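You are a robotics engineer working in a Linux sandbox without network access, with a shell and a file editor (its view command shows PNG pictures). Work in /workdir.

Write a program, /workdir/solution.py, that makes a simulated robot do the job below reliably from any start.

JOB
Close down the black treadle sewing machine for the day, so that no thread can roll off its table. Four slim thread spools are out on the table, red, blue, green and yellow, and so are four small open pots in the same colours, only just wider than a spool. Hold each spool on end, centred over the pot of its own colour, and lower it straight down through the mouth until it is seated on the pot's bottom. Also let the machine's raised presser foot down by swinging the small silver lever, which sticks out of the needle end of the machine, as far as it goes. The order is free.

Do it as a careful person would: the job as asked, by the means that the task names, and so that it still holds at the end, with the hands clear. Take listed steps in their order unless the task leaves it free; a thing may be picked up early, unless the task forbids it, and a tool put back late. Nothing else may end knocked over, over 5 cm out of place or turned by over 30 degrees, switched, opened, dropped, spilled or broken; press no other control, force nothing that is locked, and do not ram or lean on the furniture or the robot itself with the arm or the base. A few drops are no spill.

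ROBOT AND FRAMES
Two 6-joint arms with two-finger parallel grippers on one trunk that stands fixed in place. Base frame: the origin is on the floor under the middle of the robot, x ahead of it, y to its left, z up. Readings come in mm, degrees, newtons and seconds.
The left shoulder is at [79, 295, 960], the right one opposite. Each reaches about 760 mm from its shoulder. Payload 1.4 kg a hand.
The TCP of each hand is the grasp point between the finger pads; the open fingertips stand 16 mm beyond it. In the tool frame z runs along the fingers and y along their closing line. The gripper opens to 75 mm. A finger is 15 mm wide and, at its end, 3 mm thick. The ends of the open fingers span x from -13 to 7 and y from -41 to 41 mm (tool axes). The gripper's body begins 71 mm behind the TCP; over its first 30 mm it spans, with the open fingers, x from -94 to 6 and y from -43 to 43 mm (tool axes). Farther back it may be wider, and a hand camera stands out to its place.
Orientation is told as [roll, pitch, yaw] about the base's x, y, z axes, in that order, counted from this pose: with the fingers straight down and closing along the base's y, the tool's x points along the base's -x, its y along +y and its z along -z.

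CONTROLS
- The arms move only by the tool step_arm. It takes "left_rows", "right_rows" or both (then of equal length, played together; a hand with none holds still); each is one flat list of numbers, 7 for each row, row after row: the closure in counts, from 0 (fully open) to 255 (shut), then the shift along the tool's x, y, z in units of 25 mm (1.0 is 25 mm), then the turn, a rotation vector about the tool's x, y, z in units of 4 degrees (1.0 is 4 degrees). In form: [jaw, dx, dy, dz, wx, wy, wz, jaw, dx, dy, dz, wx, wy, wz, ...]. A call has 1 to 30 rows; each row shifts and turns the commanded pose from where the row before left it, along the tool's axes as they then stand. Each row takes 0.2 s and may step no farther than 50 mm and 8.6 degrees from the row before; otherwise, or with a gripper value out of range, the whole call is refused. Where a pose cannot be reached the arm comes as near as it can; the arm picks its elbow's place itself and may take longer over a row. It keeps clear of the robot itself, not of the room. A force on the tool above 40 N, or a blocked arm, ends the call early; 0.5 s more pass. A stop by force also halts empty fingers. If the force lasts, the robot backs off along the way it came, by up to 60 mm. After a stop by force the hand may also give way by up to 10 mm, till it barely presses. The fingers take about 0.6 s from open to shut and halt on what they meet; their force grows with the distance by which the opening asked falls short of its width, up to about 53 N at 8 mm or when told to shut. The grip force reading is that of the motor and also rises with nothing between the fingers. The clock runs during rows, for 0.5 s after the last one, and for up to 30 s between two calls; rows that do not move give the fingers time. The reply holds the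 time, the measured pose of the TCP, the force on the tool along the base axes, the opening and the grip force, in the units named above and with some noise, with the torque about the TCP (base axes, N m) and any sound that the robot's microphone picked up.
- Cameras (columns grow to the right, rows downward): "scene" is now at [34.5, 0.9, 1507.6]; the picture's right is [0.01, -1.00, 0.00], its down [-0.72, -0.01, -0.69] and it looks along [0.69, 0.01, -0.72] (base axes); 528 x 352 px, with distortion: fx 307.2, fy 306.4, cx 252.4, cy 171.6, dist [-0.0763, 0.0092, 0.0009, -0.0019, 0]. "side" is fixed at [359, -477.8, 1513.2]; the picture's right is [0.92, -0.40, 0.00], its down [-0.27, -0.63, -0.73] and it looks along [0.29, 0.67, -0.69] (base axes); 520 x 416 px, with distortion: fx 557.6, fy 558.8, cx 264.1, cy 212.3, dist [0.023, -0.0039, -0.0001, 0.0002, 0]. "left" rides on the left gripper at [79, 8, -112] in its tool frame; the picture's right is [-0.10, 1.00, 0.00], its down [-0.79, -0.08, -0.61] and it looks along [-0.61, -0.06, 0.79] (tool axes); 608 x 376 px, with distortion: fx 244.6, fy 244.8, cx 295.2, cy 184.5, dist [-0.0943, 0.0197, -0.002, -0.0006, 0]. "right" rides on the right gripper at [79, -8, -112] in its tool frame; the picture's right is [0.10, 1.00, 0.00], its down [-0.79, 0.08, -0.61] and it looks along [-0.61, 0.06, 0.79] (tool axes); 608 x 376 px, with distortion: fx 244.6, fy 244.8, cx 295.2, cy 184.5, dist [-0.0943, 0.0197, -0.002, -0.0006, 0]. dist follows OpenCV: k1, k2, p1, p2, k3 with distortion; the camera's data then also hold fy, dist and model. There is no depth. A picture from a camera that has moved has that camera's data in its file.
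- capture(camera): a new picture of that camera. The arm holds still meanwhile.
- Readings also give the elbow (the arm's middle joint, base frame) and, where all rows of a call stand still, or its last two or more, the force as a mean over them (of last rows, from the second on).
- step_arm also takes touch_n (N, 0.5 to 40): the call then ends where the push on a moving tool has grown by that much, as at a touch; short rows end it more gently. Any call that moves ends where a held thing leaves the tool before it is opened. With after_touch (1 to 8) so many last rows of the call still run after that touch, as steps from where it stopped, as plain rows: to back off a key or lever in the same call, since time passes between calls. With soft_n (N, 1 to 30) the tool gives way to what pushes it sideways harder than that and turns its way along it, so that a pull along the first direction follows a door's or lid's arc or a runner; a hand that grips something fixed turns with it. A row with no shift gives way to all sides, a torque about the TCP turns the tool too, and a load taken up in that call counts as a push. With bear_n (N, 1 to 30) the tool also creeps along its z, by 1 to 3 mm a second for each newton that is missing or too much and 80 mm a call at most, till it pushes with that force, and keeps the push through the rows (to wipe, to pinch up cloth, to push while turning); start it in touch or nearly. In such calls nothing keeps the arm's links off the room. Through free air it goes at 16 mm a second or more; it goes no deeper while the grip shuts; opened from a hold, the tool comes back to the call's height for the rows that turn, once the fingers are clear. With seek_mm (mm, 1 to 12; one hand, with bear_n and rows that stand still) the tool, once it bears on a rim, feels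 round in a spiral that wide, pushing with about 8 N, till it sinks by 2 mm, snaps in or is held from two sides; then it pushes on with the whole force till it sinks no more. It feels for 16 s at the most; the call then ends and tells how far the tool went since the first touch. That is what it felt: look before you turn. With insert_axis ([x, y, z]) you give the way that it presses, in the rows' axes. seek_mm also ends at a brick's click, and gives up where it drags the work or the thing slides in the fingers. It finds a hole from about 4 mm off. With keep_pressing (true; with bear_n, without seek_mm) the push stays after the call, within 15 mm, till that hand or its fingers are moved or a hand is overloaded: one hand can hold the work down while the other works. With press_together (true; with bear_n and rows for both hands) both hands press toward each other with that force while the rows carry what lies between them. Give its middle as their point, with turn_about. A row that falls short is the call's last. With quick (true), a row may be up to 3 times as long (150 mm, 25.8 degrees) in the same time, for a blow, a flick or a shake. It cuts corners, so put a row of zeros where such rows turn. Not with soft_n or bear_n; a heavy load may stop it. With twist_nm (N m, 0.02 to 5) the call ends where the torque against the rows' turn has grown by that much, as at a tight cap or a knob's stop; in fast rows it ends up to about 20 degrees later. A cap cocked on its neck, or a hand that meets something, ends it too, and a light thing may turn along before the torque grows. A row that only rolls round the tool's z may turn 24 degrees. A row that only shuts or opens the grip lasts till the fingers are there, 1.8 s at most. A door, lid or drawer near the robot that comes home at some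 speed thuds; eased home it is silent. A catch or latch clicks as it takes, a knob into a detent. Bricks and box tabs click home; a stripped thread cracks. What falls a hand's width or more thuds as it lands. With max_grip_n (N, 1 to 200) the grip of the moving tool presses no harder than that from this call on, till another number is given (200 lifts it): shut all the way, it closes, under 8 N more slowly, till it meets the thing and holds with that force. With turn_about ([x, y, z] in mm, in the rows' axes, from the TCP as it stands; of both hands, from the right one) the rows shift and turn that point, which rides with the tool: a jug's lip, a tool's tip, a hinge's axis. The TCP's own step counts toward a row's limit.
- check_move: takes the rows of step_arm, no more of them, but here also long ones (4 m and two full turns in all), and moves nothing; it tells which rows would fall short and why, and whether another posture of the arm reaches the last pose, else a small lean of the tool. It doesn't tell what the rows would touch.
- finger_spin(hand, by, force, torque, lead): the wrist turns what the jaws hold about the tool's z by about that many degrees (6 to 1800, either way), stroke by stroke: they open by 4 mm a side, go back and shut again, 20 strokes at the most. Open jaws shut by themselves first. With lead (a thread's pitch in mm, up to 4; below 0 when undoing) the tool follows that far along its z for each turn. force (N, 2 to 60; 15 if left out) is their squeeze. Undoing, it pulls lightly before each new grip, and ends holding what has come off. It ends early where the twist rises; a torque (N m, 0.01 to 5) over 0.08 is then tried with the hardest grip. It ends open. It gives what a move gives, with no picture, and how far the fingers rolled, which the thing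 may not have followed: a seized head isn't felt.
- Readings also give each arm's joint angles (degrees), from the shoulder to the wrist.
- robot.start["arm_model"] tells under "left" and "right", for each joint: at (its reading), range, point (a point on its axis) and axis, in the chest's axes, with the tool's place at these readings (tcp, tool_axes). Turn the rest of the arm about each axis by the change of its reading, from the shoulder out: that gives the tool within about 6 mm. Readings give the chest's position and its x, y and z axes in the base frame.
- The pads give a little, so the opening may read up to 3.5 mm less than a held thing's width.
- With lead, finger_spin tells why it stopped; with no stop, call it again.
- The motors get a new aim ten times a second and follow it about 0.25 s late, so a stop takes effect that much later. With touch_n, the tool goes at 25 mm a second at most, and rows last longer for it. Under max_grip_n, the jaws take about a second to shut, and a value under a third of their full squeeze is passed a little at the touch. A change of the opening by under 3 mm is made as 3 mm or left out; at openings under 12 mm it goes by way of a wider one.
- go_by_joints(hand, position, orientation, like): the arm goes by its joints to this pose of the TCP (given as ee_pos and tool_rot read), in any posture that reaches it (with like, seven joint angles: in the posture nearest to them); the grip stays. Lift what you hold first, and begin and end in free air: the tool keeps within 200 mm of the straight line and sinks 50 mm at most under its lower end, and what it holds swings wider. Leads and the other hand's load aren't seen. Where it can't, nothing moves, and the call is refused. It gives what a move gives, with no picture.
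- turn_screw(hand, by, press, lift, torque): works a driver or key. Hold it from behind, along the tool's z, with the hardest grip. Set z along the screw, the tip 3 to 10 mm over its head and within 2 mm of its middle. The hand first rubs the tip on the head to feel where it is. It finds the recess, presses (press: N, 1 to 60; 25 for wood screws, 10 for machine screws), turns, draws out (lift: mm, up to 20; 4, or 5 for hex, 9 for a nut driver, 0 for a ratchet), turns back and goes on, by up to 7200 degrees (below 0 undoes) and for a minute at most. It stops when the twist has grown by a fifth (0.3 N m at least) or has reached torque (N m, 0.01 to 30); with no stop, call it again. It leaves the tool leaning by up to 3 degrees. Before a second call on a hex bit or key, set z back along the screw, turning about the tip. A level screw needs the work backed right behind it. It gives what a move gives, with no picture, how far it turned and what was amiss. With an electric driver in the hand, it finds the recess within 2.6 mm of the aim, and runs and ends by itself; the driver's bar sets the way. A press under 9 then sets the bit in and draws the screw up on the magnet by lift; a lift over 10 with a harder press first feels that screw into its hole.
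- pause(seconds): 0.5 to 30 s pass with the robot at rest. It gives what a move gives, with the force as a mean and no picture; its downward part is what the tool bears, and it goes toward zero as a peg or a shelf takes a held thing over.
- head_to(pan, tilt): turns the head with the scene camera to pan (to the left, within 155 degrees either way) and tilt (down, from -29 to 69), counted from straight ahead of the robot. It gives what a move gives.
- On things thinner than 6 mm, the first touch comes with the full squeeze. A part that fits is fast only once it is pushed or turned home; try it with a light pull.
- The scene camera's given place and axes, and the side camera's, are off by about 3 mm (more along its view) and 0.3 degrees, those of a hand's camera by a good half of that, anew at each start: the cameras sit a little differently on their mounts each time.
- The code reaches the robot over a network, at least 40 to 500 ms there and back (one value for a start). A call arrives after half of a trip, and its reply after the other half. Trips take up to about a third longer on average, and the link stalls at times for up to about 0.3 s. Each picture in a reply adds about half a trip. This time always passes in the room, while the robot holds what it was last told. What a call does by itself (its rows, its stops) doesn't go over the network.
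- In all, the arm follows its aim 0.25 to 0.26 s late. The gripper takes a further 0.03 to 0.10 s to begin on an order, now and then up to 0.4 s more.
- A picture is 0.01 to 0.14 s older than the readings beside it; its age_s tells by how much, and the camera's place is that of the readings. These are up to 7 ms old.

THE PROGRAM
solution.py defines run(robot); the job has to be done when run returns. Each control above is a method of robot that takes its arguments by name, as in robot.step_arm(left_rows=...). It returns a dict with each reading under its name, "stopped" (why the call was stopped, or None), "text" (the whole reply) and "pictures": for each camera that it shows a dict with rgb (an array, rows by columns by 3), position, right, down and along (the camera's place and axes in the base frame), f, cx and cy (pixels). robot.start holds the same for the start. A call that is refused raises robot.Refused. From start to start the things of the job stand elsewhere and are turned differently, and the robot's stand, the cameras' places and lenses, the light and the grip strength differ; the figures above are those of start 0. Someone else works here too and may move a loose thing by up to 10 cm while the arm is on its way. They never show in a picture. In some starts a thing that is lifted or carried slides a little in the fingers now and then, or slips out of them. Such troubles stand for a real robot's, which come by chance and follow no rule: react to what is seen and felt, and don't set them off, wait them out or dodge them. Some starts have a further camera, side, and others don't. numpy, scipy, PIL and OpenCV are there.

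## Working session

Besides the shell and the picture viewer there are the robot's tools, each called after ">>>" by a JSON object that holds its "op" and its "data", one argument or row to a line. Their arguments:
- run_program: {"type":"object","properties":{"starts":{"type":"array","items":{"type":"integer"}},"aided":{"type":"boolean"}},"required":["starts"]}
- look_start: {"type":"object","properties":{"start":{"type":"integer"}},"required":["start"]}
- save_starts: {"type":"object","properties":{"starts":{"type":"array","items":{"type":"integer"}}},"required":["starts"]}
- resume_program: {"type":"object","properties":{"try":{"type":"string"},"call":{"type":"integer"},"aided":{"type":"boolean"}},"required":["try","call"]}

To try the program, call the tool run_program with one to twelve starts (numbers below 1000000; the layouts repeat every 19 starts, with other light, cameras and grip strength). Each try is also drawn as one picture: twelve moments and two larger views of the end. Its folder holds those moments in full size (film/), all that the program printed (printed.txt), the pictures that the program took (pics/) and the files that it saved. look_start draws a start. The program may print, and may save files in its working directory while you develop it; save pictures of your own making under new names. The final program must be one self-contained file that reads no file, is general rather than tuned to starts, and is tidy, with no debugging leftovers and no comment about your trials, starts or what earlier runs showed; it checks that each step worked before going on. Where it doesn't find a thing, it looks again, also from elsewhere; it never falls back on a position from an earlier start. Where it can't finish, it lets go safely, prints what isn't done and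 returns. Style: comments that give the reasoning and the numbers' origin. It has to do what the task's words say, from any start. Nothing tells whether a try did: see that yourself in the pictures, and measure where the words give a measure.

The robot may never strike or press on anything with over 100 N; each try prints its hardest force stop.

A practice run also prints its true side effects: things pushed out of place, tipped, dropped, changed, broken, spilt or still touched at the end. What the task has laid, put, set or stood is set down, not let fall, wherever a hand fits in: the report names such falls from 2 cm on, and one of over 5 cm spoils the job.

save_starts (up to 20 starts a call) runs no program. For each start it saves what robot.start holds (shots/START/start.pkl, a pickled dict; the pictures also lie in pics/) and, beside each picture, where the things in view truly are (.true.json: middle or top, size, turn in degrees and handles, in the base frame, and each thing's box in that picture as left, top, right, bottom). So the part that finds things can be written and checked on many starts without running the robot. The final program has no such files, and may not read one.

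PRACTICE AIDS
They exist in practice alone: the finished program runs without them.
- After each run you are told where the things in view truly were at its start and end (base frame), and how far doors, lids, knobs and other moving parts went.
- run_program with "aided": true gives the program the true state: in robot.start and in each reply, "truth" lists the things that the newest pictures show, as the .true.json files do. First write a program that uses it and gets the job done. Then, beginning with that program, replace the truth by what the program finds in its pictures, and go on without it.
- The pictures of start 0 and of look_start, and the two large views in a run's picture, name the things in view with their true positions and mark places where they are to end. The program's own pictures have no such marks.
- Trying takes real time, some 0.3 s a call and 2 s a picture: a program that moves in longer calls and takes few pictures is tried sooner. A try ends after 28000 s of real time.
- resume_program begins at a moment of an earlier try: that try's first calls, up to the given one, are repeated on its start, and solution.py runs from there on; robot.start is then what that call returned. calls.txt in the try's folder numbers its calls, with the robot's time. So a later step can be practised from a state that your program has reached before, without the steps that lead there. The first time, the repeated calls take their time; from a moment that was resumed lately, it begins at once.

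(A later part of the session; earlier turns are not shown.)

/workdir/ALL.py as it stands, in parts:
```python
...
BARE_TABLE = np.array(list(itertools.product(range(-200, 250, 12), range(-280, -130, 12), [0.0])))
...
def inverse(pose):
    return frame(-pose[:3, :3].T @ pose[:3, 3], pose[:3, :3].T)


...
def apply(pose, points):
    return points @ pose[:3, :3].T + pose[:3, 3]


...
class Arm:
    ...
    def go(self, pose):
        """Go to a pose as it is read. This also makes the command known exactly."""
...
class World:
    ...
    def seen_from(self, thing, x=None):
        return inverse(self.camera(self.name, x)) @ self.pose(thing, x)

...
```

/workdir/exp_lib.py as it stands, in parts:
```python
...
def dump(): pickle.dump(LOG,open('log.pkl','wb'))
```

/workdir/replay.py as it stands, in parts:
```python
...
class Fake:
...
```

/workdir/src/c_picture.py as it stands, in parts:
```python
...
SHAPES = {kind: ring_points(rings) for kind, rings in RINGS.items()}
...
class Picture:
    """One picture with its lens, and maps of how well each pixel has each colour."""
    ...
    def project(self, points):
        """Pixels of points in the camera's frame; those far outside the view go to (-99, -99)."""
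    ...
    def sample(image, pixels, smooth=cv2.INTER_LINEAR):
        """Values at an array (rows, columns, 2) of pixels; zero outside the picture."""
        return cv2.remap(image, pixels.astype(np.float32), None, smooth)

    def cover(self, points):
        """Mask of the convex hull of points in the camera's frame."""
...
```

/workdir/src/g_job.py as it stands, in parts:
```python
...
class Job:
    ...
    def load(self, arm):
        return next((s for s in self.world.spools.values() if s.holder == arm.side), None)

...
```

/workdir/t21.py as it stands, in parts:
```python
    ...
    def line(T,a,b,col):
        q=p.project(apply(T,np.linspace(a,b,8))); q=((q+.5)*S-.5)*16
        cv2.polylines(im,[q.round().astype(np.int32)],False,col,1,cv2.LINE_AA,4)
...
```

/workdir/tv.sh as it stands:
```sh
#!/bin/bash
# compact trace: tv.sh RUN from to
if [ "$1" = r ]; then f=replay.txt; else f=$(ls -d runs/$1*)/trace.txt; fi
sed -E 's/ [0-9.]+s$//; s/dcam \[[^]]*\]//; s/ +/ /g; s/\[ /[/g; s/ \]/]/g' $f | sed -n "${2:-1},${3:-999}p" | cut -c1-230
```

```bash
cd /workdir && ./tv.sh 019_start9090 1 60; echo ....; ./tv.sh 019_start9090 144 185
```

```text
== clear_hands
1 step L 3 t1 [322.6, 225.4, 1000.3] F [0.12, -0.01, 0.25] w 75.0 0.1 
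2 step R 3 t3 [264.1, -68.7, 1025.5] F [0.13, -0.14, 0.06] w 75.0 0.0 
3 go_b L 0 t4 [250.6, 480.7, 1049.7] F [3.8, 2.3, 3.9] w 75.0 0.1 
4 go_b R 0 t6 [300.6, -330.1, 1001.0] F [2.9, 2.1, 1.8] w 75.0 0.0 
== survey
5 head R 0 {'pan': 0, 'tilt': 50} t7 [300.5, -330.2, 1001.4] F [2.9, 1.0, 1.3] w 75.0 0.1 
7 LOOK scene M79/80
8 LOOK scene rs22/22 bs17/22 gs20/22 ys13/14 rp30/33 gp30/30 yp28/29 M72/73 MOVED ['bs']
9 head R 0 {'pan': -18, 'tilt': 46} t11 [300.4, -330.2, 1001.2] F [1.9, 0.0, 1.9] w 75.0 0.0 
10 LOOK scene rs24/24 bs14/24 gs20/21 ys18/21 rp34/35 gp31/31 yp29/29 M74/74
11 LOOK scene rs24/24 bs16/25 gs20/21 ys17/19 rp34/35 gp31/31 yp28/29 M74/74
12 head R 0 {'pan': 18, 'tilt': 54} t13 [300.3, -330.2, 1001.1] F [2.3, 1.3, 2.4] w 75.0 0.0 
13 LOOK scene rs22/22 bs17/23 gs21/22 ys17/17 rp32/32 gp31/31 yp29/30 M73/73
14 LOOK scene rs22/22 bs19/23 gs21/22 ys17/17 rp32/32 gp31/31 yp29/30 M73/73
15 head R 0 {'pan': 0, 'tilt': 62} t15 [300.3, -330.2, 1001.0] F [1.4, 0.8, 2.0] w 75.0 0.0 
16 LOOK scene rs22/22 bs14/23 gs21/21 ys18/18 rp30/32 gp30/31 yp29/30 M73/73
17 LOOK scene rs22/22 bs17/23 gs21/21 ys17/19 rp30/32 gp30/31 yp30/30 M73/73
18 head R 0 {'pan': 0, 'tilt': 50} t16 [300.2, -330.3, 1000.9] F [1.5, 0.8, 1.5] w 75.0 0.2 
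== search left
19 go_b L 0 t17 [249.8, 480.2, 1049.3] F [1.2, 1.1, 1.5] w 75.0 0.0 
20 step L 30 t24 [529.4, 191.6, 907.6] F [-3.3, 0.8, -0.4] w 75.0 0.1 
21 step L 3 t25 [529.0, 189.4, 906.8] F [4.4, 0.2, -0.9] w 75.0 0.0 
22 LOOK left rs28/30 bs!0/71 gs45/66 ys57/59 rp109/111 gp62/92 yp59/59 M55/58 
23 LOOK left rs28/30 bs!1/71 gs45/66 ys57/59 rp113/113 gp62/92 yp59/60 M55/58 
24 go_b L 0 t27 [529.1, 189.7, 906.6] F [0.1, 0.4, 0.1] w 75.0 0.0 
25 step L 30 t34 [253.1, 480.5, 1053.6] F [2.8, 1.7, 3.1] w 75.0 0.0 
26 step L 3 t35 [252.3, 480.3, 1053.4] F [-0.8, -0.6, -0.8] w 75.0 0.0 
== search right
27 go_b R 0 t36 [299.9, -330.1, 1000.1] F [1.1, 0.6, 0.8] w 75.0 0.1 
28 step R 30 t43 [516.7, -153.2, 1011.0] F [-8.5, -0.8, -4.0] w 75.0 0.1 
29 step R 14 t46 [547.1, -86.5, 969.0] F [3.1, 0.3, 1.8] w 75.0 0.1 
30 LOOK right rs49/49 bs53/54 gs52/60 ys47/57 rp87/89 gp103/104 yp33/35 M67/67 MOVED ['bs'] 
31 LOOK right rs49/49 bs54/54 gs55/60 ys48/57 rp88/89 bp97/97 gp98/104 yp36/36 M67/67 
32 go_b R 0 t48 [547.2, -86.6, 968.8] F [-1.3, -0.1, -0.8] w 75.0 0.2 
33 step R 30 t54 [358.5, -299.1, 1042.1] F [-0.1, 1.4, 1.8] w 75.0 0.1 
34 step R 14 t58 [303.4, -327.8, 1007.3] F [-1.2, 0.1, 0.2] w 75.0 0.1 
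 est rs[461.8 166. 760.] bs[578.8 106. 760.] gs[619.1 57.2 760.] ys[668.4 31.8 760.] rp[431.4 105.8 760.] bp[522.1 55.5 760.] gp[572.2 19.5 760.] yp[688.3 -77.6 760.] M [712.9 216.3 760.] jar [784. -160. 760.]
35 go_b R 0 t61 [303.4, -327.8, 1007.3] F [-1.4, 0.1, 0.0] w 75.0 0.0 
36 step R 30 t68 [454.6, -146.2, 896.8] F [-4.1, -0.3, -0.9] w 75.0 0.0 
37 step R 8 t70 [459.8, -125.4, 878.4] F [-0.1, 0.3, -0.5] w 75.0 0.1 
38 LOOK right rs39/39 bs8/8 gs48/51 ys57/64 rp80/80 bp28/28 gp87/87 yp97/114 M57/57 
== take left red spool -18.4 30
39 step L 3 t72 [252.5, 480.4, 1053.1] F [-0.27, -0.59, 0.47] w 44.0 0.1 
40 go_b L 0 t72 [252.3, 480.7, 1053.0] F [0.7, 0.6, 2.5] w 44.0 0.0 
41 step L 30 t79 [398.6, 196.2, 918.9] F [1.9, -0.1, 2.3] w 44.0 0.0 
42 step L 5 t81 [396.7, 188.0, 913.8] F [2.2, -1.0, 0.6] w 44.0 0.0 
43 LOOK left rs74/76 bs45/54 gs35/35 ys10/10 rp110/115 bp47/77 gp9/9 M56/56 
44 go_b L 0 t82 [396.7, 187.9, 913.8] F [1.5, -0.5, 0.6] w 44.0 0.0 
45 step L 13 t85 [452.7, 169.3, 869.9] F [1.6, 0.5, 0.5] w 44.0 0.1 
46 LOOK left rs100/105 bs65/67 gs18/20 ys?6/6 rp116/140 bp57/107 gp27/27 M53/54 
47 LOOK right rs45/45 bs10/10 gs49/51 ys53/64 rp75/75 bp29/29 gp86/86 yp96/113 M55/55 
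48 step L 11 t89 [463.9, 163.3, 845.2] F [-0.1, -0.1, -1.1] w 44.0 0.1 
49 LOOK left rs102/106 bs66/73 gs15/16 ys?6/6 rp119/140 bp49/96 gp10/10 M47/47 
50 step L 11 t92 [463.8, 165.2, 816.7] F [-0.1, 0.3, 0.3] w 44.0 0.1 
51 LOOK left rs104/106 bs65/67 gs11/12 rp123/140 bp31/64 M31/31 
52 LOOK right rs27/27 bs11/11 gs48/51 ys56/63 rp75/75 bp29/29 gp86/87 yp97/113 M55/55 
53 step L 7 {'max_grip_n': 22} t96 [463.7, 164.7, 816.8] F [-0.44, 0.03, -0.2] w 23.2 18.3 
54 step L 18 t100 [462.1, 167.0, 877.5] F [-1.6, 0.4, 0.5] w 23.2 17.8 
55 LOOK left rs102/106 rp111/140 bp55/109 gp63/68 yp51/52 M50/50 | rel [7.2 66.8 22.7] tilt [0.2 -0.2] inhand [-0.4 -0.1 -0.3]
....
130 go_b R 0 t209 [534.5, -219.7, 880.1] F [0.3, -0.4, 0.3] w 75.0 0.0 
131 step R 23 t214 [449.2, -156.1, 912.9] F [-0.3, -1.0, -1.5] w 75.0 0.1 
132 LOOK right rs11/12 bs25/26 gs12/12 ys42/45 rp31/31 bp77/77 gp30/30 yp79/97 M24/27 
== take left blue spool -20.7 30
133 step L 3 t216 [563.0, 23.5, 853.3] F [-2.22, 1.47, -1.0] w 43.7 0.0 
134 go_b L 0 t216 [563.3, 23.7, 853.5] F [-1.9, 1.3, -0.6] w 43.7 0.0 
135 step L 14 t220 [512.7, 130.5, 918.9] F [1.3, -0.8, -1.5] w 43.7 0.1 
136 LOOK left bs?27/76 gs12/12 ys50/55 bp70/123 gp32/32 yp57/57 M74/74 
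137 LOOK scene bs17/19 ys20/22 bp29/31 yp28/29 M33/34
138 LOOK left bs?30/75 gs12/13 ys49/55 bp69/123 gp34/38 yp56/57 M73/73 
TROUBLE in take the blue spool is not seen where it was
== clear_hands
139 step L 3 t222 [513.1, 130.1, 919.1] F [-1.64, 0.31, -0.73] w 43.7 0.1 
140 step R 3 t223 [449.5, -156.3, 913.0] F [-0.88, 0.36, -0.14] w 75.0 0.0 
141 go_b R 0 t224 [449.4, -155.9, 913.0] F [-0.6, -0.5, -0.7] w 75.0 0.0 
142 step R 30 t230 [303.3, -328.0, 1007.6] F [-0.3, 0.6, 0.9] w 75.0 0.0 
143 go_b L 0 t231 [513.2, 130.1, 919.3] F [-0.5, 0.9, -0.7] w 43.7 0.0 
144 step L 30 t238 [261.4, 479.8, 1051.9] F [2.4, 1.4, 2.6] w 43.7 0.1 
145 step L 6 t240 [248.4, 482.4, 1053.1] F [0.1, -1.7, 0.0] w 43.7 0.0 
== survey
146 head R 0 {'pan': 0, 'tilt': 50} t241 [303.3, -327.9, 1007.2] F [-0.3, 0.1, 0.7] w 75.0 0.1 
147 LOOK scene bs19/22 ys18/22 bp26/31 yp28/29 M69/70
148 LOOK scene bs18/22 ys21/22 bp26/31 yp28/29 M69/70
 est rs[426.2 106.6 764.5] bs[578.1 103.5 760.] gs[565. 21.9 763.6] ys[667.3 28.9 760.] rp[426. 106.5 760.] bp[522.2 53.4 760.] gp[564.7 21.8 760.] yp[686.6 -79.6 760.] M [711.8 213.4 760.] jar [784. -160. 760.]
149 go_b R 0 t243 [303.2, -327.9, 1007.2] F [-1.9, 0.0, -0.8] w 75.0 0.1 
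150 step R 30 t250 [450.0, -154.4, 913.2] F [4.1, 0.4, 0.2] w 75.0 0.0 
151 LOOK right rs10/10 bs30/31 gs11/12 ys39/44 rp33/33 bp76/76 gp35/35 yp76/98 M32/36 
== take left blue spool -20.8 30
152 step L 3 t251 [248.4, 482.5, 1053.0] F [-0.3, -1.25, -0.09] w 43.7 0.1 
153 go_b L 0 t252 [248.9, 482.1, 1053.0] F [-0.4, 0.4, 1.1] w 43.7 0.1 
154 step L 30 t259 [515.5, 151.7, 924.8] F [-6.9, 3.1, -1.4] w 43.7 0.1 
155 step L 6 t260 [514.4, 130.4, 917.8] F [-3.1, 0.8, -1.7] w 43.7 0.1 
156 LOOK left bs47/76 gs11/11 ys51/55 bp69/124 gp30/32 yp60/60 M73/74 
157 go_b L 0 t262 [514.5, 130.4, 918.0] F [-2.0, 0.6, -1.7] w 43.7 0.1 
158 step L 13 t265 [570.9, 108.7, 873.2] F [1.6, -0.7, -0.4] w 43.7 0.1 
159 LOOK left bs?35/104 gs20/20 ys47/51 bp76/120 gp?21/63 yp81/84 M73/73 
160 LOOK right rs9/9 bs24/24 gs10/10 ys38/45 rp31/31 bp81/83 gp35/35 yp79/99 M31/31 
161 step L 11 t269 [581.2, 104.5, 848.9] F [1.1, 0.0, 0.4] w 43.7 0.1 
162 LOOK left bs?34/105 gs20/24 ys43/46 bp73/126 gp?21/63 yp72/73 M74/74 
163 LOOK scene bs19/21 ys19/21 bp28/31 yp28/29 M54/58
164 LOOK left bs?33/105 gs21/24 ys41/45 bp73/126 gp?20/63 yp72/73 M74/74 
TROUBLE in take the blue spool is not seen where it was
```

```bash
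cd /workdir && cat > t32.py <<'E'
# t32.py RUN n1,n2 colour: picture | colour map, via replay
import sys,numpy as np,cv2,replay
from PIL import Image
G=replay.load(); want=[int(x) for x in sys.argv[2].split(',')]; col=sys.argv[3]; rows=[]
def over(w):
    if w.robot.n in want:
        p=w.picture; im=np.asarray(p.data['rgb'],np.uint8); m=(p.maps[col]*255).astype(np.uint8)
        o=cv2.resize(G['overlay'](w),(im.shape[1],im.shape[0]),interpolation=cv2.INTER_AREA)
        r=np.hstack([im,np.dstack([m]*3),o]); rows.append(cv2.copyMakeBorder(r,0,0,0,1824-r.shape[1],0))
        print(w.robot.n,w.name,'cast',w.casts[w.name]*100)
    if w.robot.n>=max(want):
        Image.fromarray(np.vstack(rows)).save('v/z.png'); raise SystemExit
G['OVER']=over
G['run'](replay.Fake(sys.argv[1]))
E
OMP_NUM_THREADS=1 python3 t32.py 019_start9090 8,22,136 blue
```

```text
8 scene cast [-0.3  1.6]
22 left cast [-2.4  7.7]
136 left cast [-2.2  5.3]
```

View /workdir/v/z.png

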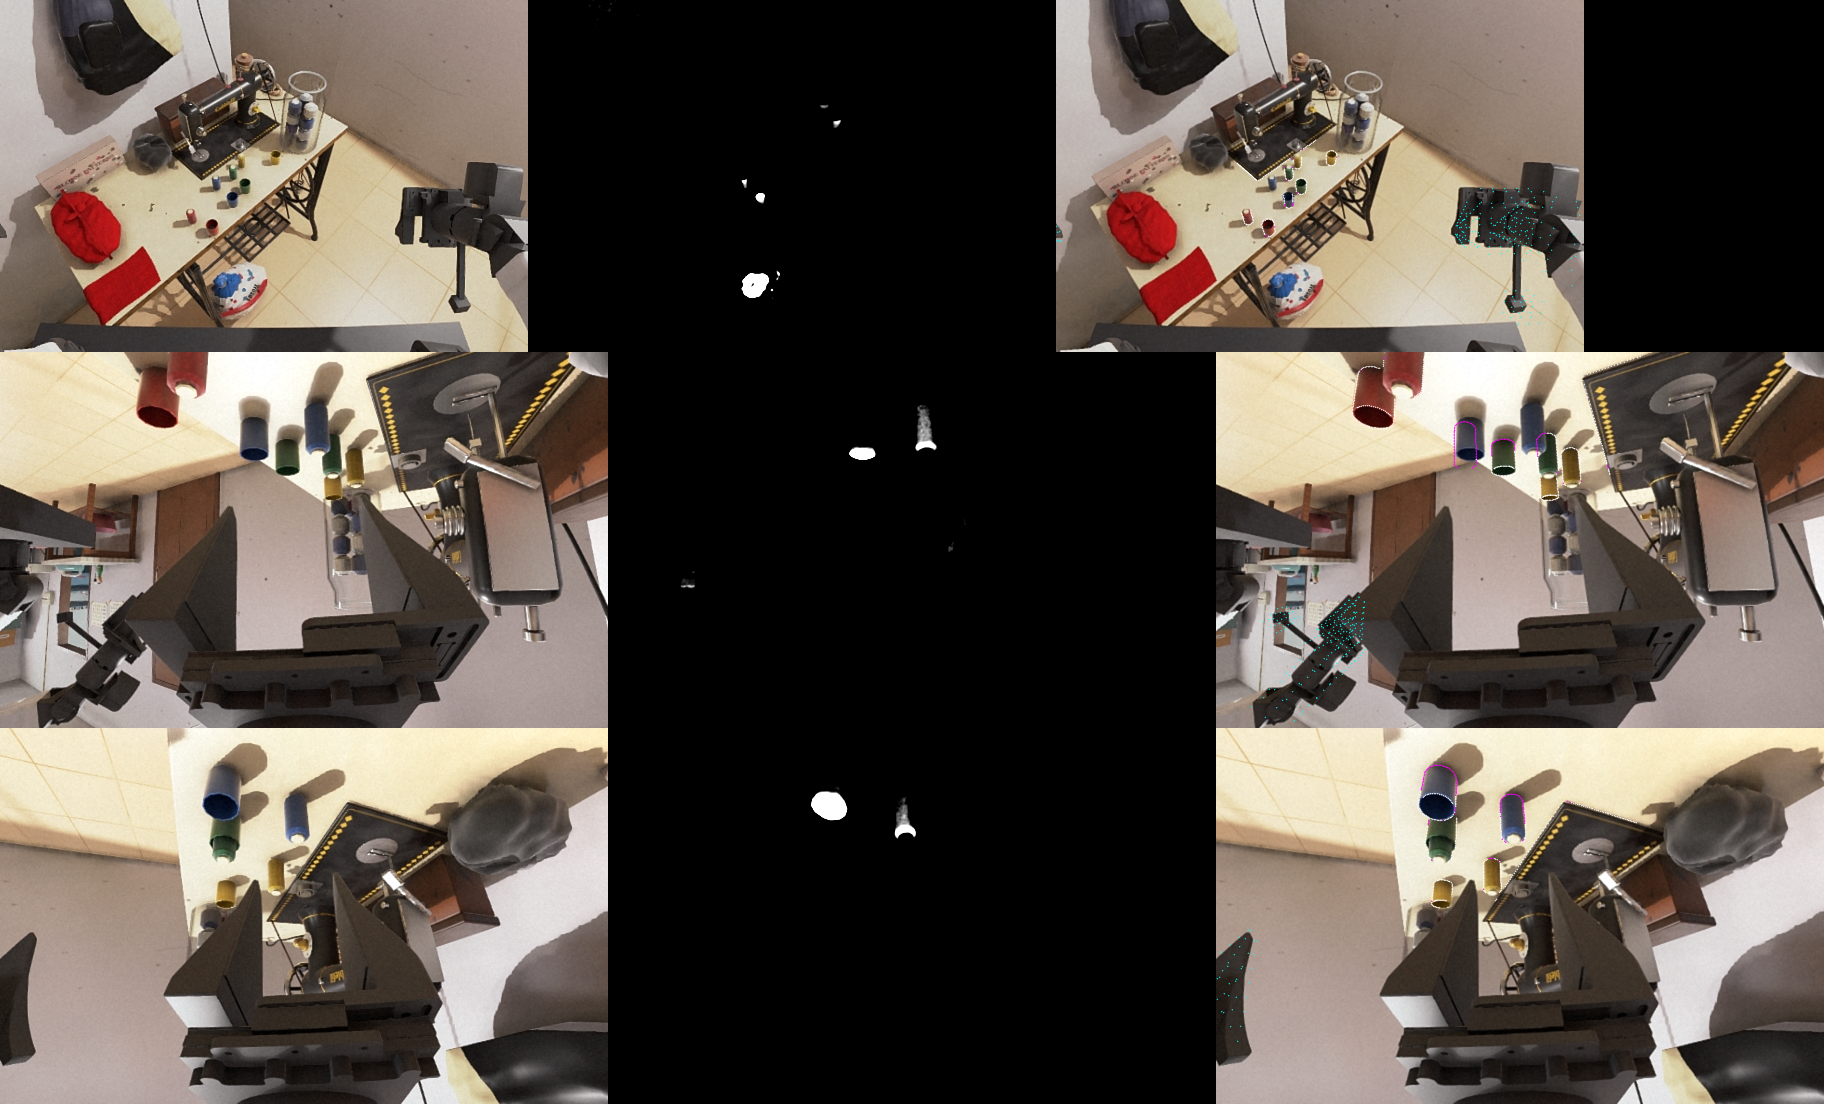

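```bash
cd /workdir && cat ol.py; ls runs | tr '\n' ' '; ls shots | tr '\n' ' '
```

```text
"""open-loop replay of the estimator: ol.py RUN... [-v]; prints errors against truth while a spool is held"""
import sys,glob,pickle,numpy as np,os
import replay
from multiprocessing import Pool
def go(run,verbose=False,hook=None):
    G=replay.load(); G['TRACE']='/tmp/ol_%s.txt'%run; globals().update({k:G[k] for k in ('apply','inverse','UP','World','shifted','unit','frame')})
    if os.environ.get('PATCH'): exec(os.environ['PATCH'],G)
    fake=replay.Fake(run); spy=G['Spy'](fake); job=G['Job'](spy); G['JOB']=job; w=job.world; log=fake.log
    while log[fake.k+1][0]!='head_to': n,kw,_=log[fake.k+1]; job.arms['left'].hear(getattr(spy,n)(**kw))
    job.survey(); rows=[]; out=[]; grips=0
    def true(th):
        c=apply(w.pose(th),(28 if th.kind=='spool' else 19)*UP)
        T=[t for t in spy.truth if t['name']==('thread spool' if th.kind=='spool' else 'bead pot')]
        t=min(T,key=lambda t:np.linalg.norm(t['centre']-c),default=None)
        return t if t is not None and np.linalg.norm(t['centre']-c)<22 else None
    while fake.k+1<len(log):
        n,kw,r=log[fake.k+1]
        if isinstance(r,str): fake.k+=1; spy.n+=1; continue
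        if n=='capture':
            seen,missing=w.look(kw['camera'])
            if hook: hook(G,job,w,spy)
            for c,s in w.spools.items():
                if s.holder and true(s) and w.pots[c].anchor is not None and true(w.pots[c]):
                    p=w.pots[c]; ts,tp=true(s),true(p); tool=w.tool(job.arms[s.holder]); o=unit(tool[:3,2]*[1,1,0]); B=np.array([o,np.cross(UP,o),UP])
                    rel=apply(w.pose(s),28*UP)-apply(w.pose(p),19*UP); err=B@(rel-(np.array(ts['centre'])-tp['centre']))
                    tilt=np.degrees(B[:2]@w.pose(s)[:3,2])
                    th=apply(inverse(tool),apply(w.pose(s),28*UP)-B.T@err)
                    rows.append([grips,spy.n,kw['camera']==s.holder,np.hypot(*rel[:2]),rel[2]+19-28-38,*err,*tilt,ts.get('tilt',np.nan),*th,s in w.moved,p in w.moved,s in seen,s in missing])
                    if verbose: print(spy.n,kw['camera'],c,w.counts.get(s),'MOVED'*(s in w.moved),'POT'*(p in w.moved),'h %.1f'%rows[-1][4],'err',err,'tilt',tilt,ts.get('tilt'),'true in hand',th)
            continue
        job.arms['left'].hear(getattr(spy,n)(**kw)); w.follow_arms()
        if n=='step_arm':
            side='left' if 'left_rows' in kw else 'right'; arm=job.arms[side]; jaw=kw[side+'_rows'][-7]; s=job.load(arm)
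            if jaw==255 and not s and kw.get('max_grip_n'):
                s=min((t for t in w.spools.values() if t.anchor is not None),key=lambda t:np.linalg.norm(w.foot(t)+50*UP-w.tool(arm)[:3,3]))
                if np.linalg.norm(w.foot(s)+50*UP-w.tool(arm)[:3,3])<25 and arm.opening>17:
                    grips+=1
                    if hasattr(job,'gripped'): job.gripped(arm,s)
                    else: w.attach(s,side); w.loosen(s,[0.7,2.5,0.7,2,1,0])
            elif s and (jaw<200 or arm.opening<15):
                p=w.pots[s.colour]
                if arm.opening<15: s.anchor=s.holder=None
                elif np.linalg.norm((w.foot(s)-w.foot(p))[:2])<10: w.seat(s)
                else: w.place(s,frame(np.r_[w.foot(s)[:2],760]),3*World.STANDING)
            elif s:
                p=w.pots[s.colour]
                if p.anchor is not None and np.linalg.norm((w.foot(s)-w.foot(p))[:2])<15 and min(w.foot(s)[2],getattr(s,'lastz',1e9))<760+39.5: w.loosen(p,1.0*World.STANDING)
                s.lastz=w.foot(s)[2]
    lv=[t for t in spy.truth if 'lever' in t['name']]
    if lv: print('DRIFT',run,(w.foot(w.machine)-lv[0]['pivot'])[:2].round(1),flush=True)
    return np.array(rows,float)
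if __name__=='__main__':
    runs=[os.path.basename(d) for a in sys.argv[1:] if a[0]!='-' for d in sorted(glob.glob(f'runs/{a}*' if a.isdigit() else f'runs/{a}'))]
    if '-v' in sys.argv: go(runs[0],True); sys.exit()
    np.set_printoptions(precision=1,suppress=True,linewidth=200); allr=[]
    with Pool(2) as pool: res=pool.map(go,runs)
    for run,R in zip(runs,res):
        for g in sorted(set(R[:,0])) if len(R) else []:
            r=R[R[:,0]==g]; near=r[(r[:,3]<15)&(r[:,4]>2)&(r[:,4]<14)&(r[:,2]==0)]
            if not len(near): continue
            dt=near[:,10]-np.hypot(near[:,8],near[:,9]); allr.append(np.c_[near[:,5:8],dt][:8])
            print(run,int(r[0,1]),'n',len(near),'err',near[:,5:8].mean(0),'sd',near[:,5:8].std(0),'tilt true-est %.1f'%dt.mean(),'moved',r[r[:,14]>0,1].astype(int),'pot',r[r[:,15]>0,1].astype(int),'unseen',int((r[:,16]==0).sum()),'inhand range',np.ptp(r[:,11:14],axis=0))
    A=np.vstack(allr); np.set_printoptions(precision=2); print('mean',A.mean(0),'sd',A.std(0),'rms',np.sqrt((A**2).mean(0)))
002_start0 003_start0 004_start0 004_start4 005_start0 006_start0 007_start0 008_start0 009_start0 010_start0 011_start0 011_start10 012_start0 012_start12 013_start0 013_start10 013_start4 014_start1 014_start10 014_start12 014_start15 014_start4 014_start7 015_start19 015_start21 015_start23 015_start25 015_start29 015_start31 015_start34 015_start36 016_start40 016_start41 016_start42 016_start43 016_start44 016_start45 016_start46 016_start47 016_start48 016_start49 016_start50 016_start51 017_start42 017_start44 017_start45 017_start46 017_start48 017_start50 018_start23 018_start29 018_start45 018_start48 018_start50 019_start100003 019_start1001 019_start2017 019_start30303 019_start4452 019_start57791 019_start60008 019_start7129 019_start812345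 019_start9090 0 1 10 11 12 13 14 15 16 17 18 2 3 4 5 6 7 8 9 
```

```bash
cd /workdir && cat > ds.py <<'E'
# dataset of looks with estimated poses: ds.py RUN... -> ds/RUN.pkl
import sys,glob,os,pickle,numpy as np,cv2,ol
from multiprocessing import Pool
def one(run):
    out=[]
    def hook(G,job,w,spy):
        p=w.picture; d=dict(p.data); d['rgb']=cv2.imencode('.png',np.asarray(d['rgb'],np.uint8))[1]
        out.append(dict(n=spy.n,name=w.name,data=d,blocked=np.packbits(w.blocked),cast=w.casts[w.name],machine=w.seen_from(w.machine),
           things={G['short'](t):(w.seen_from(t),t.holder,bool(t.pot),w.counts.get(t)) for t in w.things}))
    try: ol.go(run,hook=hook)
    except BaseException as e: print(run,repr(e))
    pickle.dump(out,open(f'ds/{run}.pkl','wb')); return run,len(out)
if __name__=='__main__':
    os.makedirs('ds',exist_ok=True)
    runs=[os.path.basename(d) for a in sys.argv[1:] for d in sorted(glob.glob(f'runs/{a}*'))]
    with Pool(2) as p:
        for r in p.imap_unordered(one,runs): print(r,flush=True)
E
time OMP_NUM_THREADS=1 timeout 570 python3 ds.py 019 016
```

```text
('019_start100003', 107)
('019_start1001', 112)
('019_start2017', 104)
('019_start30303', 128)
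('019_start4452', 112)
('019_start57791', 109)
('019_start60008', 105)
('019_start7129', 114)
('019_start812345', 107)
DRIFT 016_start40 [ 0.9 -6.5]
('016_start40', 99)
('019_start9090', 123)
DRIFT 016_start41 [-3.8 -0.5]
('016_start41', 107)
DRIFT 016_start42 [-1.4 -9.7]
('016_start42', 106)
DRIFT 016_start43 [-1.6  2.7]
('016_start43', 99)
DRIFT 016_start44 [-3.1 -3.8]
('016_start44', 101)
DRIFT 016_start45 [ 12.2 -19.7]
('016_start45', 105)
('016_start47', 0)
DRIFT 016_start46 [ -4.4 -11.9]
('016_start46', 113)
016_start47 Refused('-1 is not a number from 0 to 255')
DRIFT 016_start48 [-7.1 -3.5]
('016_start48', 97)
DRIFT 016_start49 [-7.9  1.9]
('016_start49', 99)
DRIFT 016_start50 [-2.9  3.7]
('016_start50', 110)
DRIFT 016_start51 [ 2.9 -0.3]
('016_start51', 108)
real	4m29.896s
user	8m46.373s
sys	0m2.576s
```

```bash
cd /workdir && cat > t33.py <<'E'
import glob,pickle,numpy as np,cv2,replay,itertools
G=replay.load(); globals().update(G)
rows=[]  # run, cam, class, raw r g b, cast a b
names=[]
for f in sorted(glob.glob('ds/*.pkl')):
    D=pickle.load(open(f,'rb')); run=f[3:-4]
    if not D: continue
    names.append(run)
    for L in D[::2]:
        d=dict(L['data']); d['rgb']=cv2.imdecode(d['rgb'],1); p=Picture(d); cam=('scene','left','right').index(L['name'])
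        blocked=np.unpackbits(L['blocked'])[:p.height*p.width].reshape(p.height,p.width)
        covers={k:p.cover(apply(v[0],SHAPES['spool' if k[1]=='s' else 'pot'])) for k,v in L['things'].items()}
        allc=cv2.dilate(np.max(list(covers.values()),axis=0)|blocked,np.ones((7,7),np.uint8)) if covers else blocked
        def add(cls,px,ok):
            px=px[(px[:,0]>4)&(px[:,1]>4)&(px[:,0]<p.width-5)&(px[:,1]<p.height-5)]
            if len(px): px=px[p.sample(ok.astype(np.float32),px[None])[0]>0.9]
            if len(px):
                for c in p.sample(p.rgb,px[None])[0]: rows.append([len(names)-1,cam,cls,*c,*L['cast']])
        for k,(pose,holder,inpot,cnt) in L['things'].items():
            if inpot or not cnt or cnt[0]<0.25*cnt[1] or cnt[1]<15: continue
            eye=inverse(pose)[:3,3]; az=np.arctan2(eye[1],eye[0]); r,hs=(12.2,(12,25,40)) if k[1]=='s' else (16,(8,18,28))
            far=np.linalg.norm(eye); pix=far/d['f']
            if eye[2]>3*np.hypot(*eye[:2]): continue
            lim=np.arcsin(max(0,1-max(2.4,2.4*pix)/r))
            pts=np.array([[r*np.cos(az+s*lim),r*np.sin(az+s*lim),h] for s in (-1,1) for h in hs])
            other=cv2.dilate(np.max([c for kk,c in covers.items() if kk!=k]+[blocked],axis=0),np.ones((5,5),np.uint8))
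            add('rbgy'.index(k[0])*2+(k[1]=='p'),p.project(apply(pose,pts)),1-other)
        rng=np.random.default_rng(L['n'])
        add(8,p.project(apply(L['machine'],BARE_TABLE[rng.choice(len(BARE_TABLE),25)])),1-allc)
        add(9,p.project(apply(L['machine'],np.c_[rng.uniform(-25,110,12),rng.uniform(-95,-70,12),np.full(12,3.)])),1-allc)
        if cam:
            ys,xs=np.nonzero(cv2.erode(blocked,np.ones((15,15),np.uint8))); i=rng.choice(len(ys),10); add(10,np.c_[xs[i],ys[i]].astype(float),blocked)
pickle.dump((names,np.array(rows)),open('t33.pkl','wb')); print(len(rows))
E
OMP_NUM_THREADS=1 python3 t33.py; python3 -c "import matplotlib; print(matplotlib.__version__)"
```

```text
51074Traceback (most recent call last):
  File "<string>", line 1, in <module>
    import matplotlib; print(matplotlib.__version__)
    ^^^^^^^^^^^^^^^^^
ModuleNotFoundError: No module named 'matplotlib'
```

```bash
cd /workdir && cat > t34.py <<'E'
import pickle,numpy as np,cv2
from PIL import Image
names,R=pickle.load(open('t33.pkl','rb'))
L=np.log(R[:,3:6]+8); hue=L[:,[0,2]]-L[:,[1]]
cols=[(255,60,60),(160,0,0),(60,160,255),(0,0,255),(60,220,60),(0,110,0),(255,220,0),(170,130,0),(255,150,255),(0,0,0),(130,130,130)]
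def plot(h,cls,title,S=600,lo=-0.8,hi=0.8):
    im=np.full((S,S,3),255,np.uint8)
    for v in np.arange(-0.8,0.81,0.1):
        k=int((v-lo)/(hi-lo)*S); c=(0,0,0) if abs(v)<.01 else (225,225,225); cv2.line(im,(k,0),(k,S),c,1); cv2.line(im,(0,S-k),(S,S-k),c,1)
    for i in np.random.default_rng(0).permutation(len(h)):
        x,y=((h[i]-lo)/(hi-lo)*S).astype(int)
        if 0<=x<S-1 and 1<y<S: im[S-y:S-y+2,x:x+2]=cols[int(cls[i])]
    cv2.putText(im,title,(5,20),0,0.6,(0,0,0),1); return im
hand=R[:,1]>0
Image.fromarray(np.vstack([np.hstack([plot(hue[m],R[m,2],'raw '+t,800),plot((hue-R[:,6:8])[m],R[m,2],'cast '+t,800)]) for m,t in ((hand,'hand'),(~hand,'scene'))])).save('v/z.png')
E
python3 t34.py
```

```text
(no output)
```

View /workdir/v/z.png

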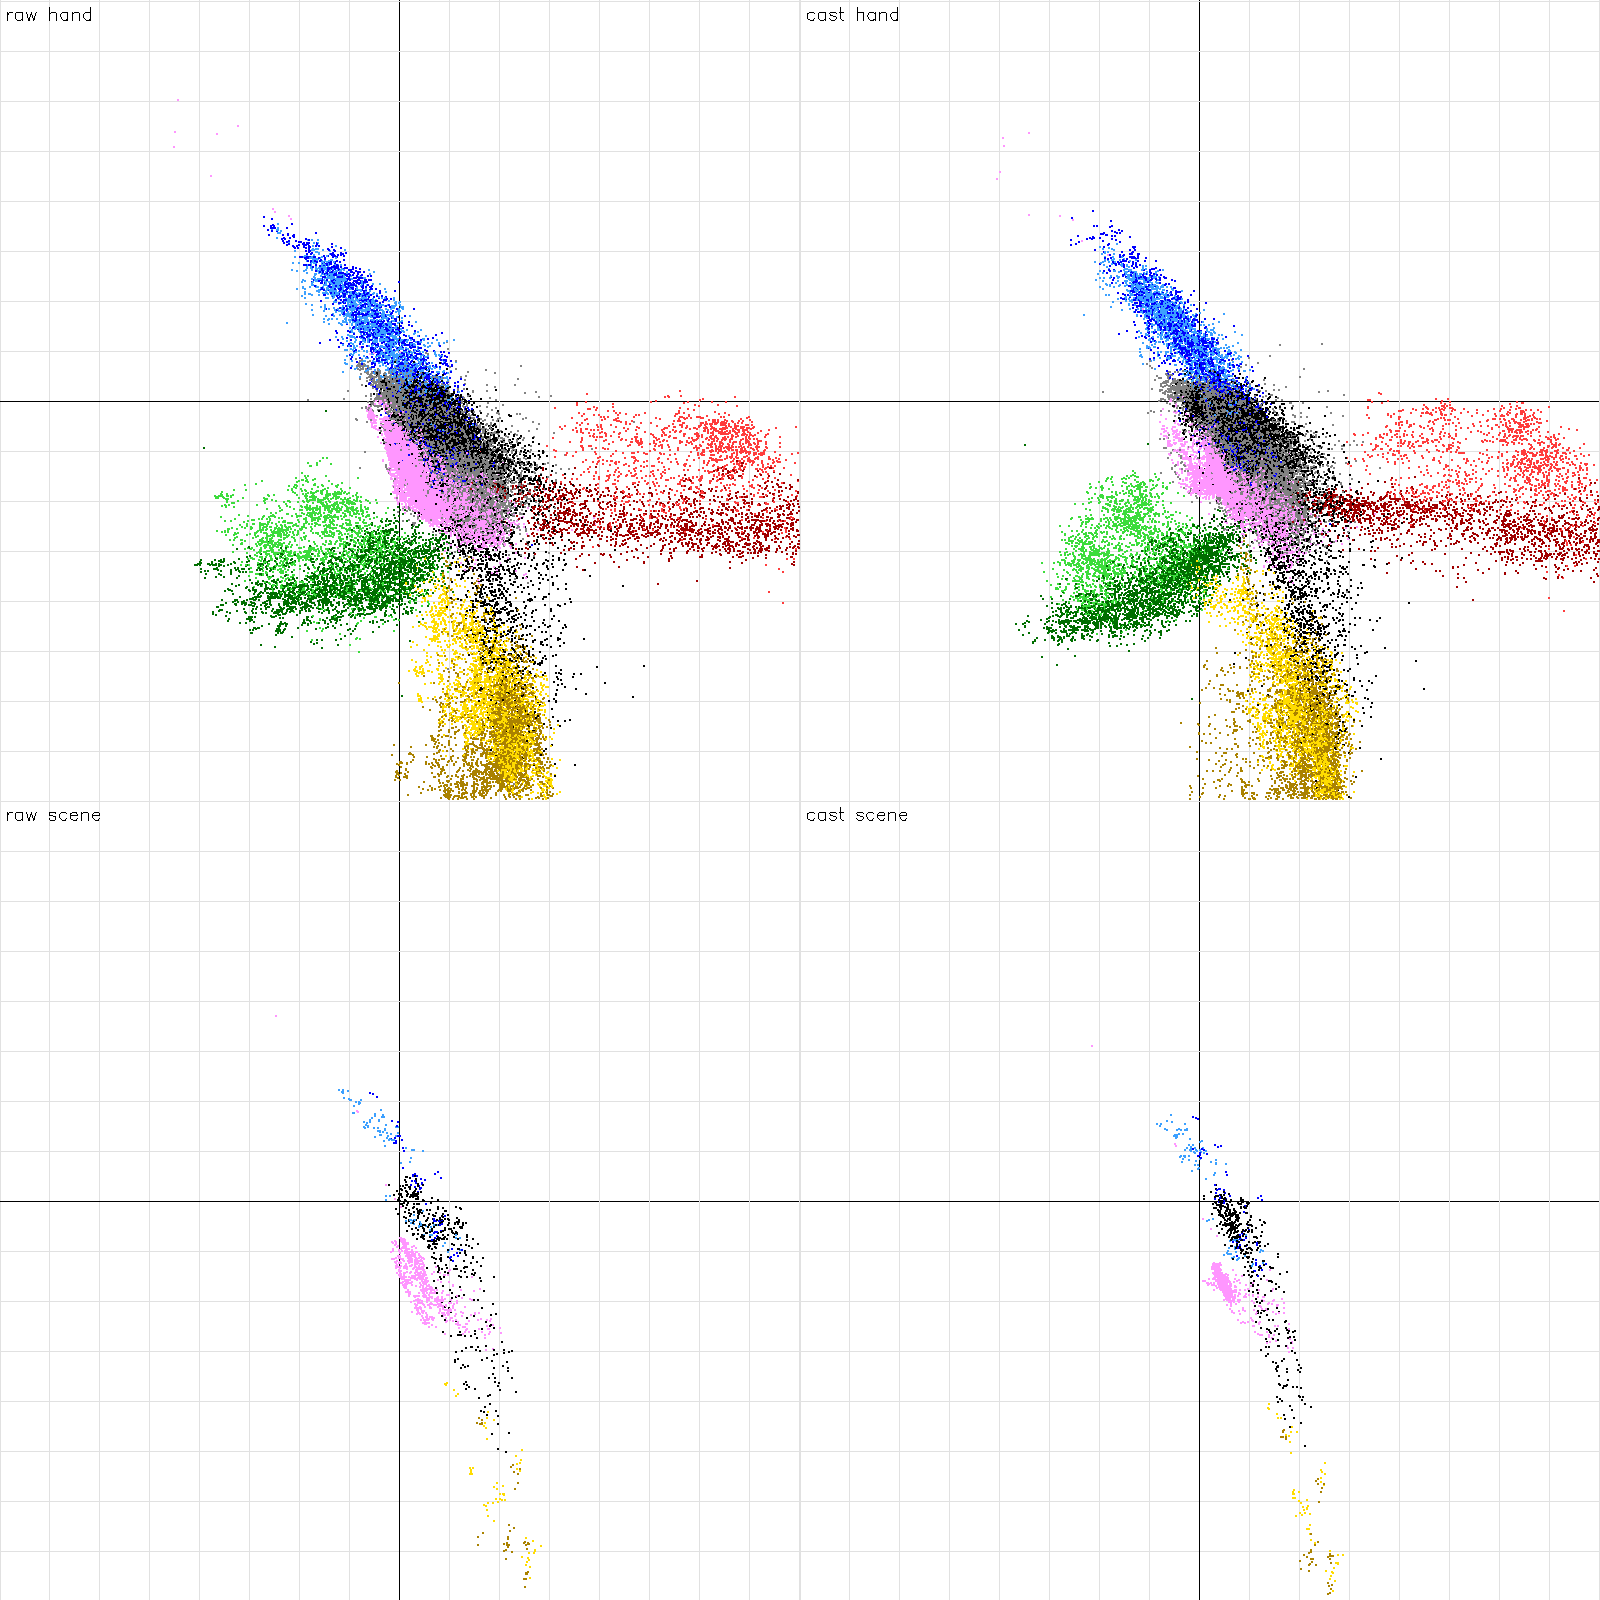

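```bash
cd /workdir && cat > t35.py <<'E'
import pickle,numpy as np
np.set_printoptions(precision=0,suppress=True,linewidth=200)
names,R=pickle.load(open('t33.pkl','rb'))
L=np.log(R[:,3:6]+8); hue=100*(L[:,[0,2]]-L[:,[1]])
f=lambda v:'%4d%4d'%tuple(v)
print('run cam | table(rgb) hue | shade | bed | finger | bs med, low | bp med, low | gp med, low | rp low | ys low')
for i,n in enumerate(names):
  for cam in (1,2):
    m=(R[:,0]==i)&(R[:,1]==cam); c=lambda k:hue[m&(R[:,2]==k)]
    t=R[m&(R[:,2]==8),3:6]; lum=np.log(t+8).mean(1); sh=lum<np.median(lum)-0.25
    def med(h): return f(np.median(h,0)) if len(h) else ' '*8
    def low(h,d): return f(np.mean(h[np.argsort(h@d)[:max(1,len(h)//4)]],0)) if len(h) else ' '*8
    print('%-7s'%n[9:],cam,'|%4d%4d%4d'%tuple(np.median(t,0)),med(c(8)),'|',med(c(8)[sh]),'|',med(c(9)),'|',med(c(10)),'|',med(c(2)),low(c(2),[-1,1]),'|',med(c(3)),low(c(3),[-1,1]),'|',med(c(5)),low(c(5),[-1,-.5]),'|',low(c(1),[1,0]),'|',low(c(6),[0,-1]))
E
python3 t35.py
```

```text
run cam | table(rgb) hue | shade | bed | finger | bs med, low | bp med, low | gp med, low | rp low | ys low
40      1 | 194 185 154    5 -16 |   14 -19 |    8  -2 |   11  -7 |    0   8    6   2 |    9  -1    9  -9 |    3 -28    7 -31 |   25 -18 |   21 -51
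40      2 | 229 221 194    3 -12 |   14 -20 |   17 -16 |   13 -12 |   -7  21   -1  11 |   -6  20    0   9 |  -16 -38   -6 -36 |   53 -25 |   15 -50
41      1 | 197 198 175    0 -11 |    9 -15 |    2   0 |    5  -3 |   -1  11    0   6 |    1  -2    3  -6 |   -7 -28   -1 -24 |   20 -17 |   18 -56
41      2 | 225 206 180    8 -13 |   19 -23 |   27 -31 |   16 -11 |   -2  19    0  18 |    0  14    6   5 |  -12 -43   -3 -39 |   70 -29 |   21 -56
42      1 | 193 180 143    6 -22 |   14 -24 |    7  -9 |   12 -12 |    3   0    7 -10 |    6 -12    7 -16 |   -2 -38    1 -36 |   20 -25 |   21 -59
42      2 | 205 204 173    0 -15 |   11 -23 |   12 -11 |    9 -11 |   -9  16   -1   9 |   -4   8    4  -6 |   -8 -39   -2 -33 |   45 -27 |    9 -48
43      1 | 169 168 144    1 -15 |    7 -15 |    2   0 |    3  -2 |   -6  10    0   3 |    0   0    1  -7 |   -2 -22   -1 -19 |   22 -18 |   13 -45
43      2 | 200 195 169    1 -13 |   10 -18 |   11  -9 |    7  -7 |  -14  25   -9  18 |   -8  17   -1   4 |  -20 -38  -12 -34 |   63 -24 |   14 -47
44      1 | 184 173 136    5 -22 |   12 -23 |    6  -6 |   10 -15 |   -1   7    4  -2 |    5 -11    7 -16 |   -1 -34    3 -31 |   25 -27 |   16 -51
44      2 | 209 205 173    1 -16 |   11 -21 |   11 -13 |    7 -12 |  -14  22   -9  14 |   -8  14   -2   5 |  -16 -39   -9 -36 |   58 -28 |   11 -45
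45      1 | 178 165 135    8 -19 |   15 -21 |    8  -4 |   14 -12 |    2   2    8  -2 |    9  -7   11 -12 |    4 -30    7 -28 |   27 -20 |   19 -47
45      2 | 185 172 140    6 -18 |   17 -18 |   22 -12 |   15 -12 |   -5  19   -1  15 |    2   8    6  -1 |  -10 -36    1 -32 |   52 -26 |   18 -51
46      1 | 182 172 135    5 -22 |   16 -26 |   11  -8 |   14 -18 |    2   5    8  -5 |    8  -9   11 -16 |    3 -33    7 -30 |   33 -27 |   19 -48
46      2 | 209 206 181    1 -13 |   15 -22 |   13 -13 |   11 -12 |   -9  19   -5  14 |   -2  12    0   6 |   -9 -40   -4 -38 |   61 -31 |   13 -52
48      1 | 189 177 139    7 -23 |   17 -25 |   11  -8 |   14 -13 |    1   9    6   0 |    7  -6   13 -13 |    1 -38    6 -33 |   35 -25 |   24 -57
48      2 | 198 199 160    1 -19 |   11 -20 |    6  -7 |    3  -6 |   -9  15   -6   9 |   -4  10    1  -5 |  -12 -35    0 -30 |   36 -21 |   10 -38
49      1 | 192 177 139    6 -23 |   14 -26 |    7  -9 |   11 -15 |    2  -2    7 -10 |    6  -9    7 -16 |    0 -38    3 -33 |   24 -28 |   20 -61
49      2 | 195 190 160    2 -17 |   13 -25 |   16 -12 |   10 -12 |   -7  15    1   3 |    0   4    4  -3 |  -11 -37    1 -31 |   55 -28 |   17 -53
50      1 | 190 179 141    7 -22 |   15 -24 |   11  -9 |   10 -11 |    1   5    6   0 |    8  -8   10 -12 |   -2 -38    4 -34 |   31 -26 |   19 -61
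50      2 | 148 139 112    5 -18 |    9 -19 |    1  -5 |    1  -5 |  -13  18   -8   9 |   -9  14   -1  -2 |   -6 -29   -3 -28 |   41 -27 |    8 -37
51      1 | 169 155 127    8 -19 |   13 -21 |    7  -5 |   12  -9 |    0   5    6  -4 |    7  -7    8 -12 |   -2 -34    1 -31 |   28 -21 |   18 -49
51      2 | 173 159 131    7 -18 |   17 -22 |   20  -8 |   13 -10 |   -6  21   -1  16 |    2  10    4   6 |  -14 -40   -3 -38 |   59 -26 |   21 -48
100003  1 | 198 191 161    4 -16 |   12 -20 |    5  -2 |    8  -6 |    0  10    2   4 |    3  -2    7 -10 |   -6 -32    0 -29 |   21 -19 |   15 -43
100003  2 | 214 226 219   -5  -3 |    3 -13 |    2  -5 |   -1   1 |  -24  33  -20  29 |  -23  32  -19  28 |  -33 -32  -25 -31 |   60 -16 |    8 -46
1001    1 | 190 179 159    5 -10 |   15 -16 |    8   0 |   11  -3 |    0  14    6   4 |    8  -1   10  -8 |   -2 -29    2 -27 |   26 -16 |   20 -53
1001    2 | 207 205 190    1  -8 |   10 -16 |   10  -2 |    5  -3 |  -14  28  -12  23 |   -6  19   -3  14 |  -22 -32  -12 -31 |   54 -18 |   11 -38
2017    1 | 205 184 149   10 -19 |   16 -22 |   10  -6 |   13 -10 |    7   2   12  -4 |   10 -10   12 -13 |    3 -35    7 -30 |   28 -23 |   22 -53
2017    2 | 212 205 182    3 -11 |   11 -19 |   16 -20 |    7  -4 |  -13  25   -9  21 |   -9  19   -2  10 |  -22 -38  -12 -34 |   58 -24 |   15 -50
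30303   1 | 210 207 184    1 -11 |   11 -17 |    5   0 |    7  -6 |    0   6    3   3 |    6  -6    8  -9 |   -1 -27    3 -24 |   26 -19 |   15 -48
30303   2 | 221 221 203    0  -7 |    9 -16 |   14 -13 |    6  -6 |  -11  23   -7  18 |   -8  24    0   9 |  -21 -33  -13 -31 |   55 -19 |    8 -42
4452    1 | 253 243 196    3 -20 |   13 -24 |    6  -5 |   10 -11 |    4   3    5  -2 |    7 -11   10 -16 |   -1 -35    2 -31 |   20 -22 |   17 -51
4452    2 | 218 220 194   -1 -12 |    9 -21 |    9 -14 |    5  -9 |  -13  19  -11  18 |   -9  17   -5  10 |  -23 -38  -12 -36 |   57 -24 |   10 -43
57791   1 | 169 149 120   12 -20 |   17 -22 |   15  -7 |   13  -8 |    5   9    8   4 |   12  -4   14 -11 |    0 -37    5 -32 |   35 -22 |   23 -60
57791   2 | 111  95  77   12 -21 |   18 -24 |    7  -6 |    7  -7 |   -5  15   -1   8 |   -3  13    4  -5 |   -2 -33    1 -32 |   50 -29 |   14 -40
60008   1 | 195 194 175    0 -10 |    9 -18 |    2   0 |    6  -6 |   -2  11    0   4 |                   |   -4 -27   -1 -25 |   16 -17 |   13 -45
60008   2 | 190 188 171    1  -9 |    8 -17 |   17 -20 |    4  -3 |  -15  26  -12  24 |                   |  -23 -36  -14 -35 |   61 -22 |   15 -50
7129    1 | 214 196 157    8 -21 |   15 -22 |    8  -7 |   12 -13 |    2   3    7  -6 |    5  -7    7 -10 |   -1 -38    2 -36 |   25 -24 |   22 -61
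7129    2 | 204 200 168    2 -16 |   12 -21 |   17 -13 |    8  -7 |   -7  16    0  10 |    0   5    4  -3 |  -10 -37   -2 -33 |   48 -25 |   11 -47
812345  1 | 210 204 168    3 -18 |   13 -24 |    7  -6 |    9 -10 |    0   9    7   0 |    8 -10   11 -15 |    0 -34    2 -32 |   26 -24 |   22 -65
812345  2 | 215 220 206   -2  -6 |    9 -17 |   12 -11 |    5  -7 |  -10  20   -6  18 |  -11  23   -7  18 |  -19 -36  -14 -35 |   50 -21 |    5 -45
9090    1 | 225 218 193    3 -12 |   16 -22 |    8  -3 |   13  -9 |    2  10    8   0 |    8  -6   10 -12 |    3 -30    8 -27 |   33 -26 |   18 -48
9090    2 | 215 214 186    1 -13 |   12 -18 |    9  -6 |    7  -6 |  -12  24   -3  12 |   -5  18   -3  13 |  -17 -36  -11 -35 |   60 -24 |   13 -47
```

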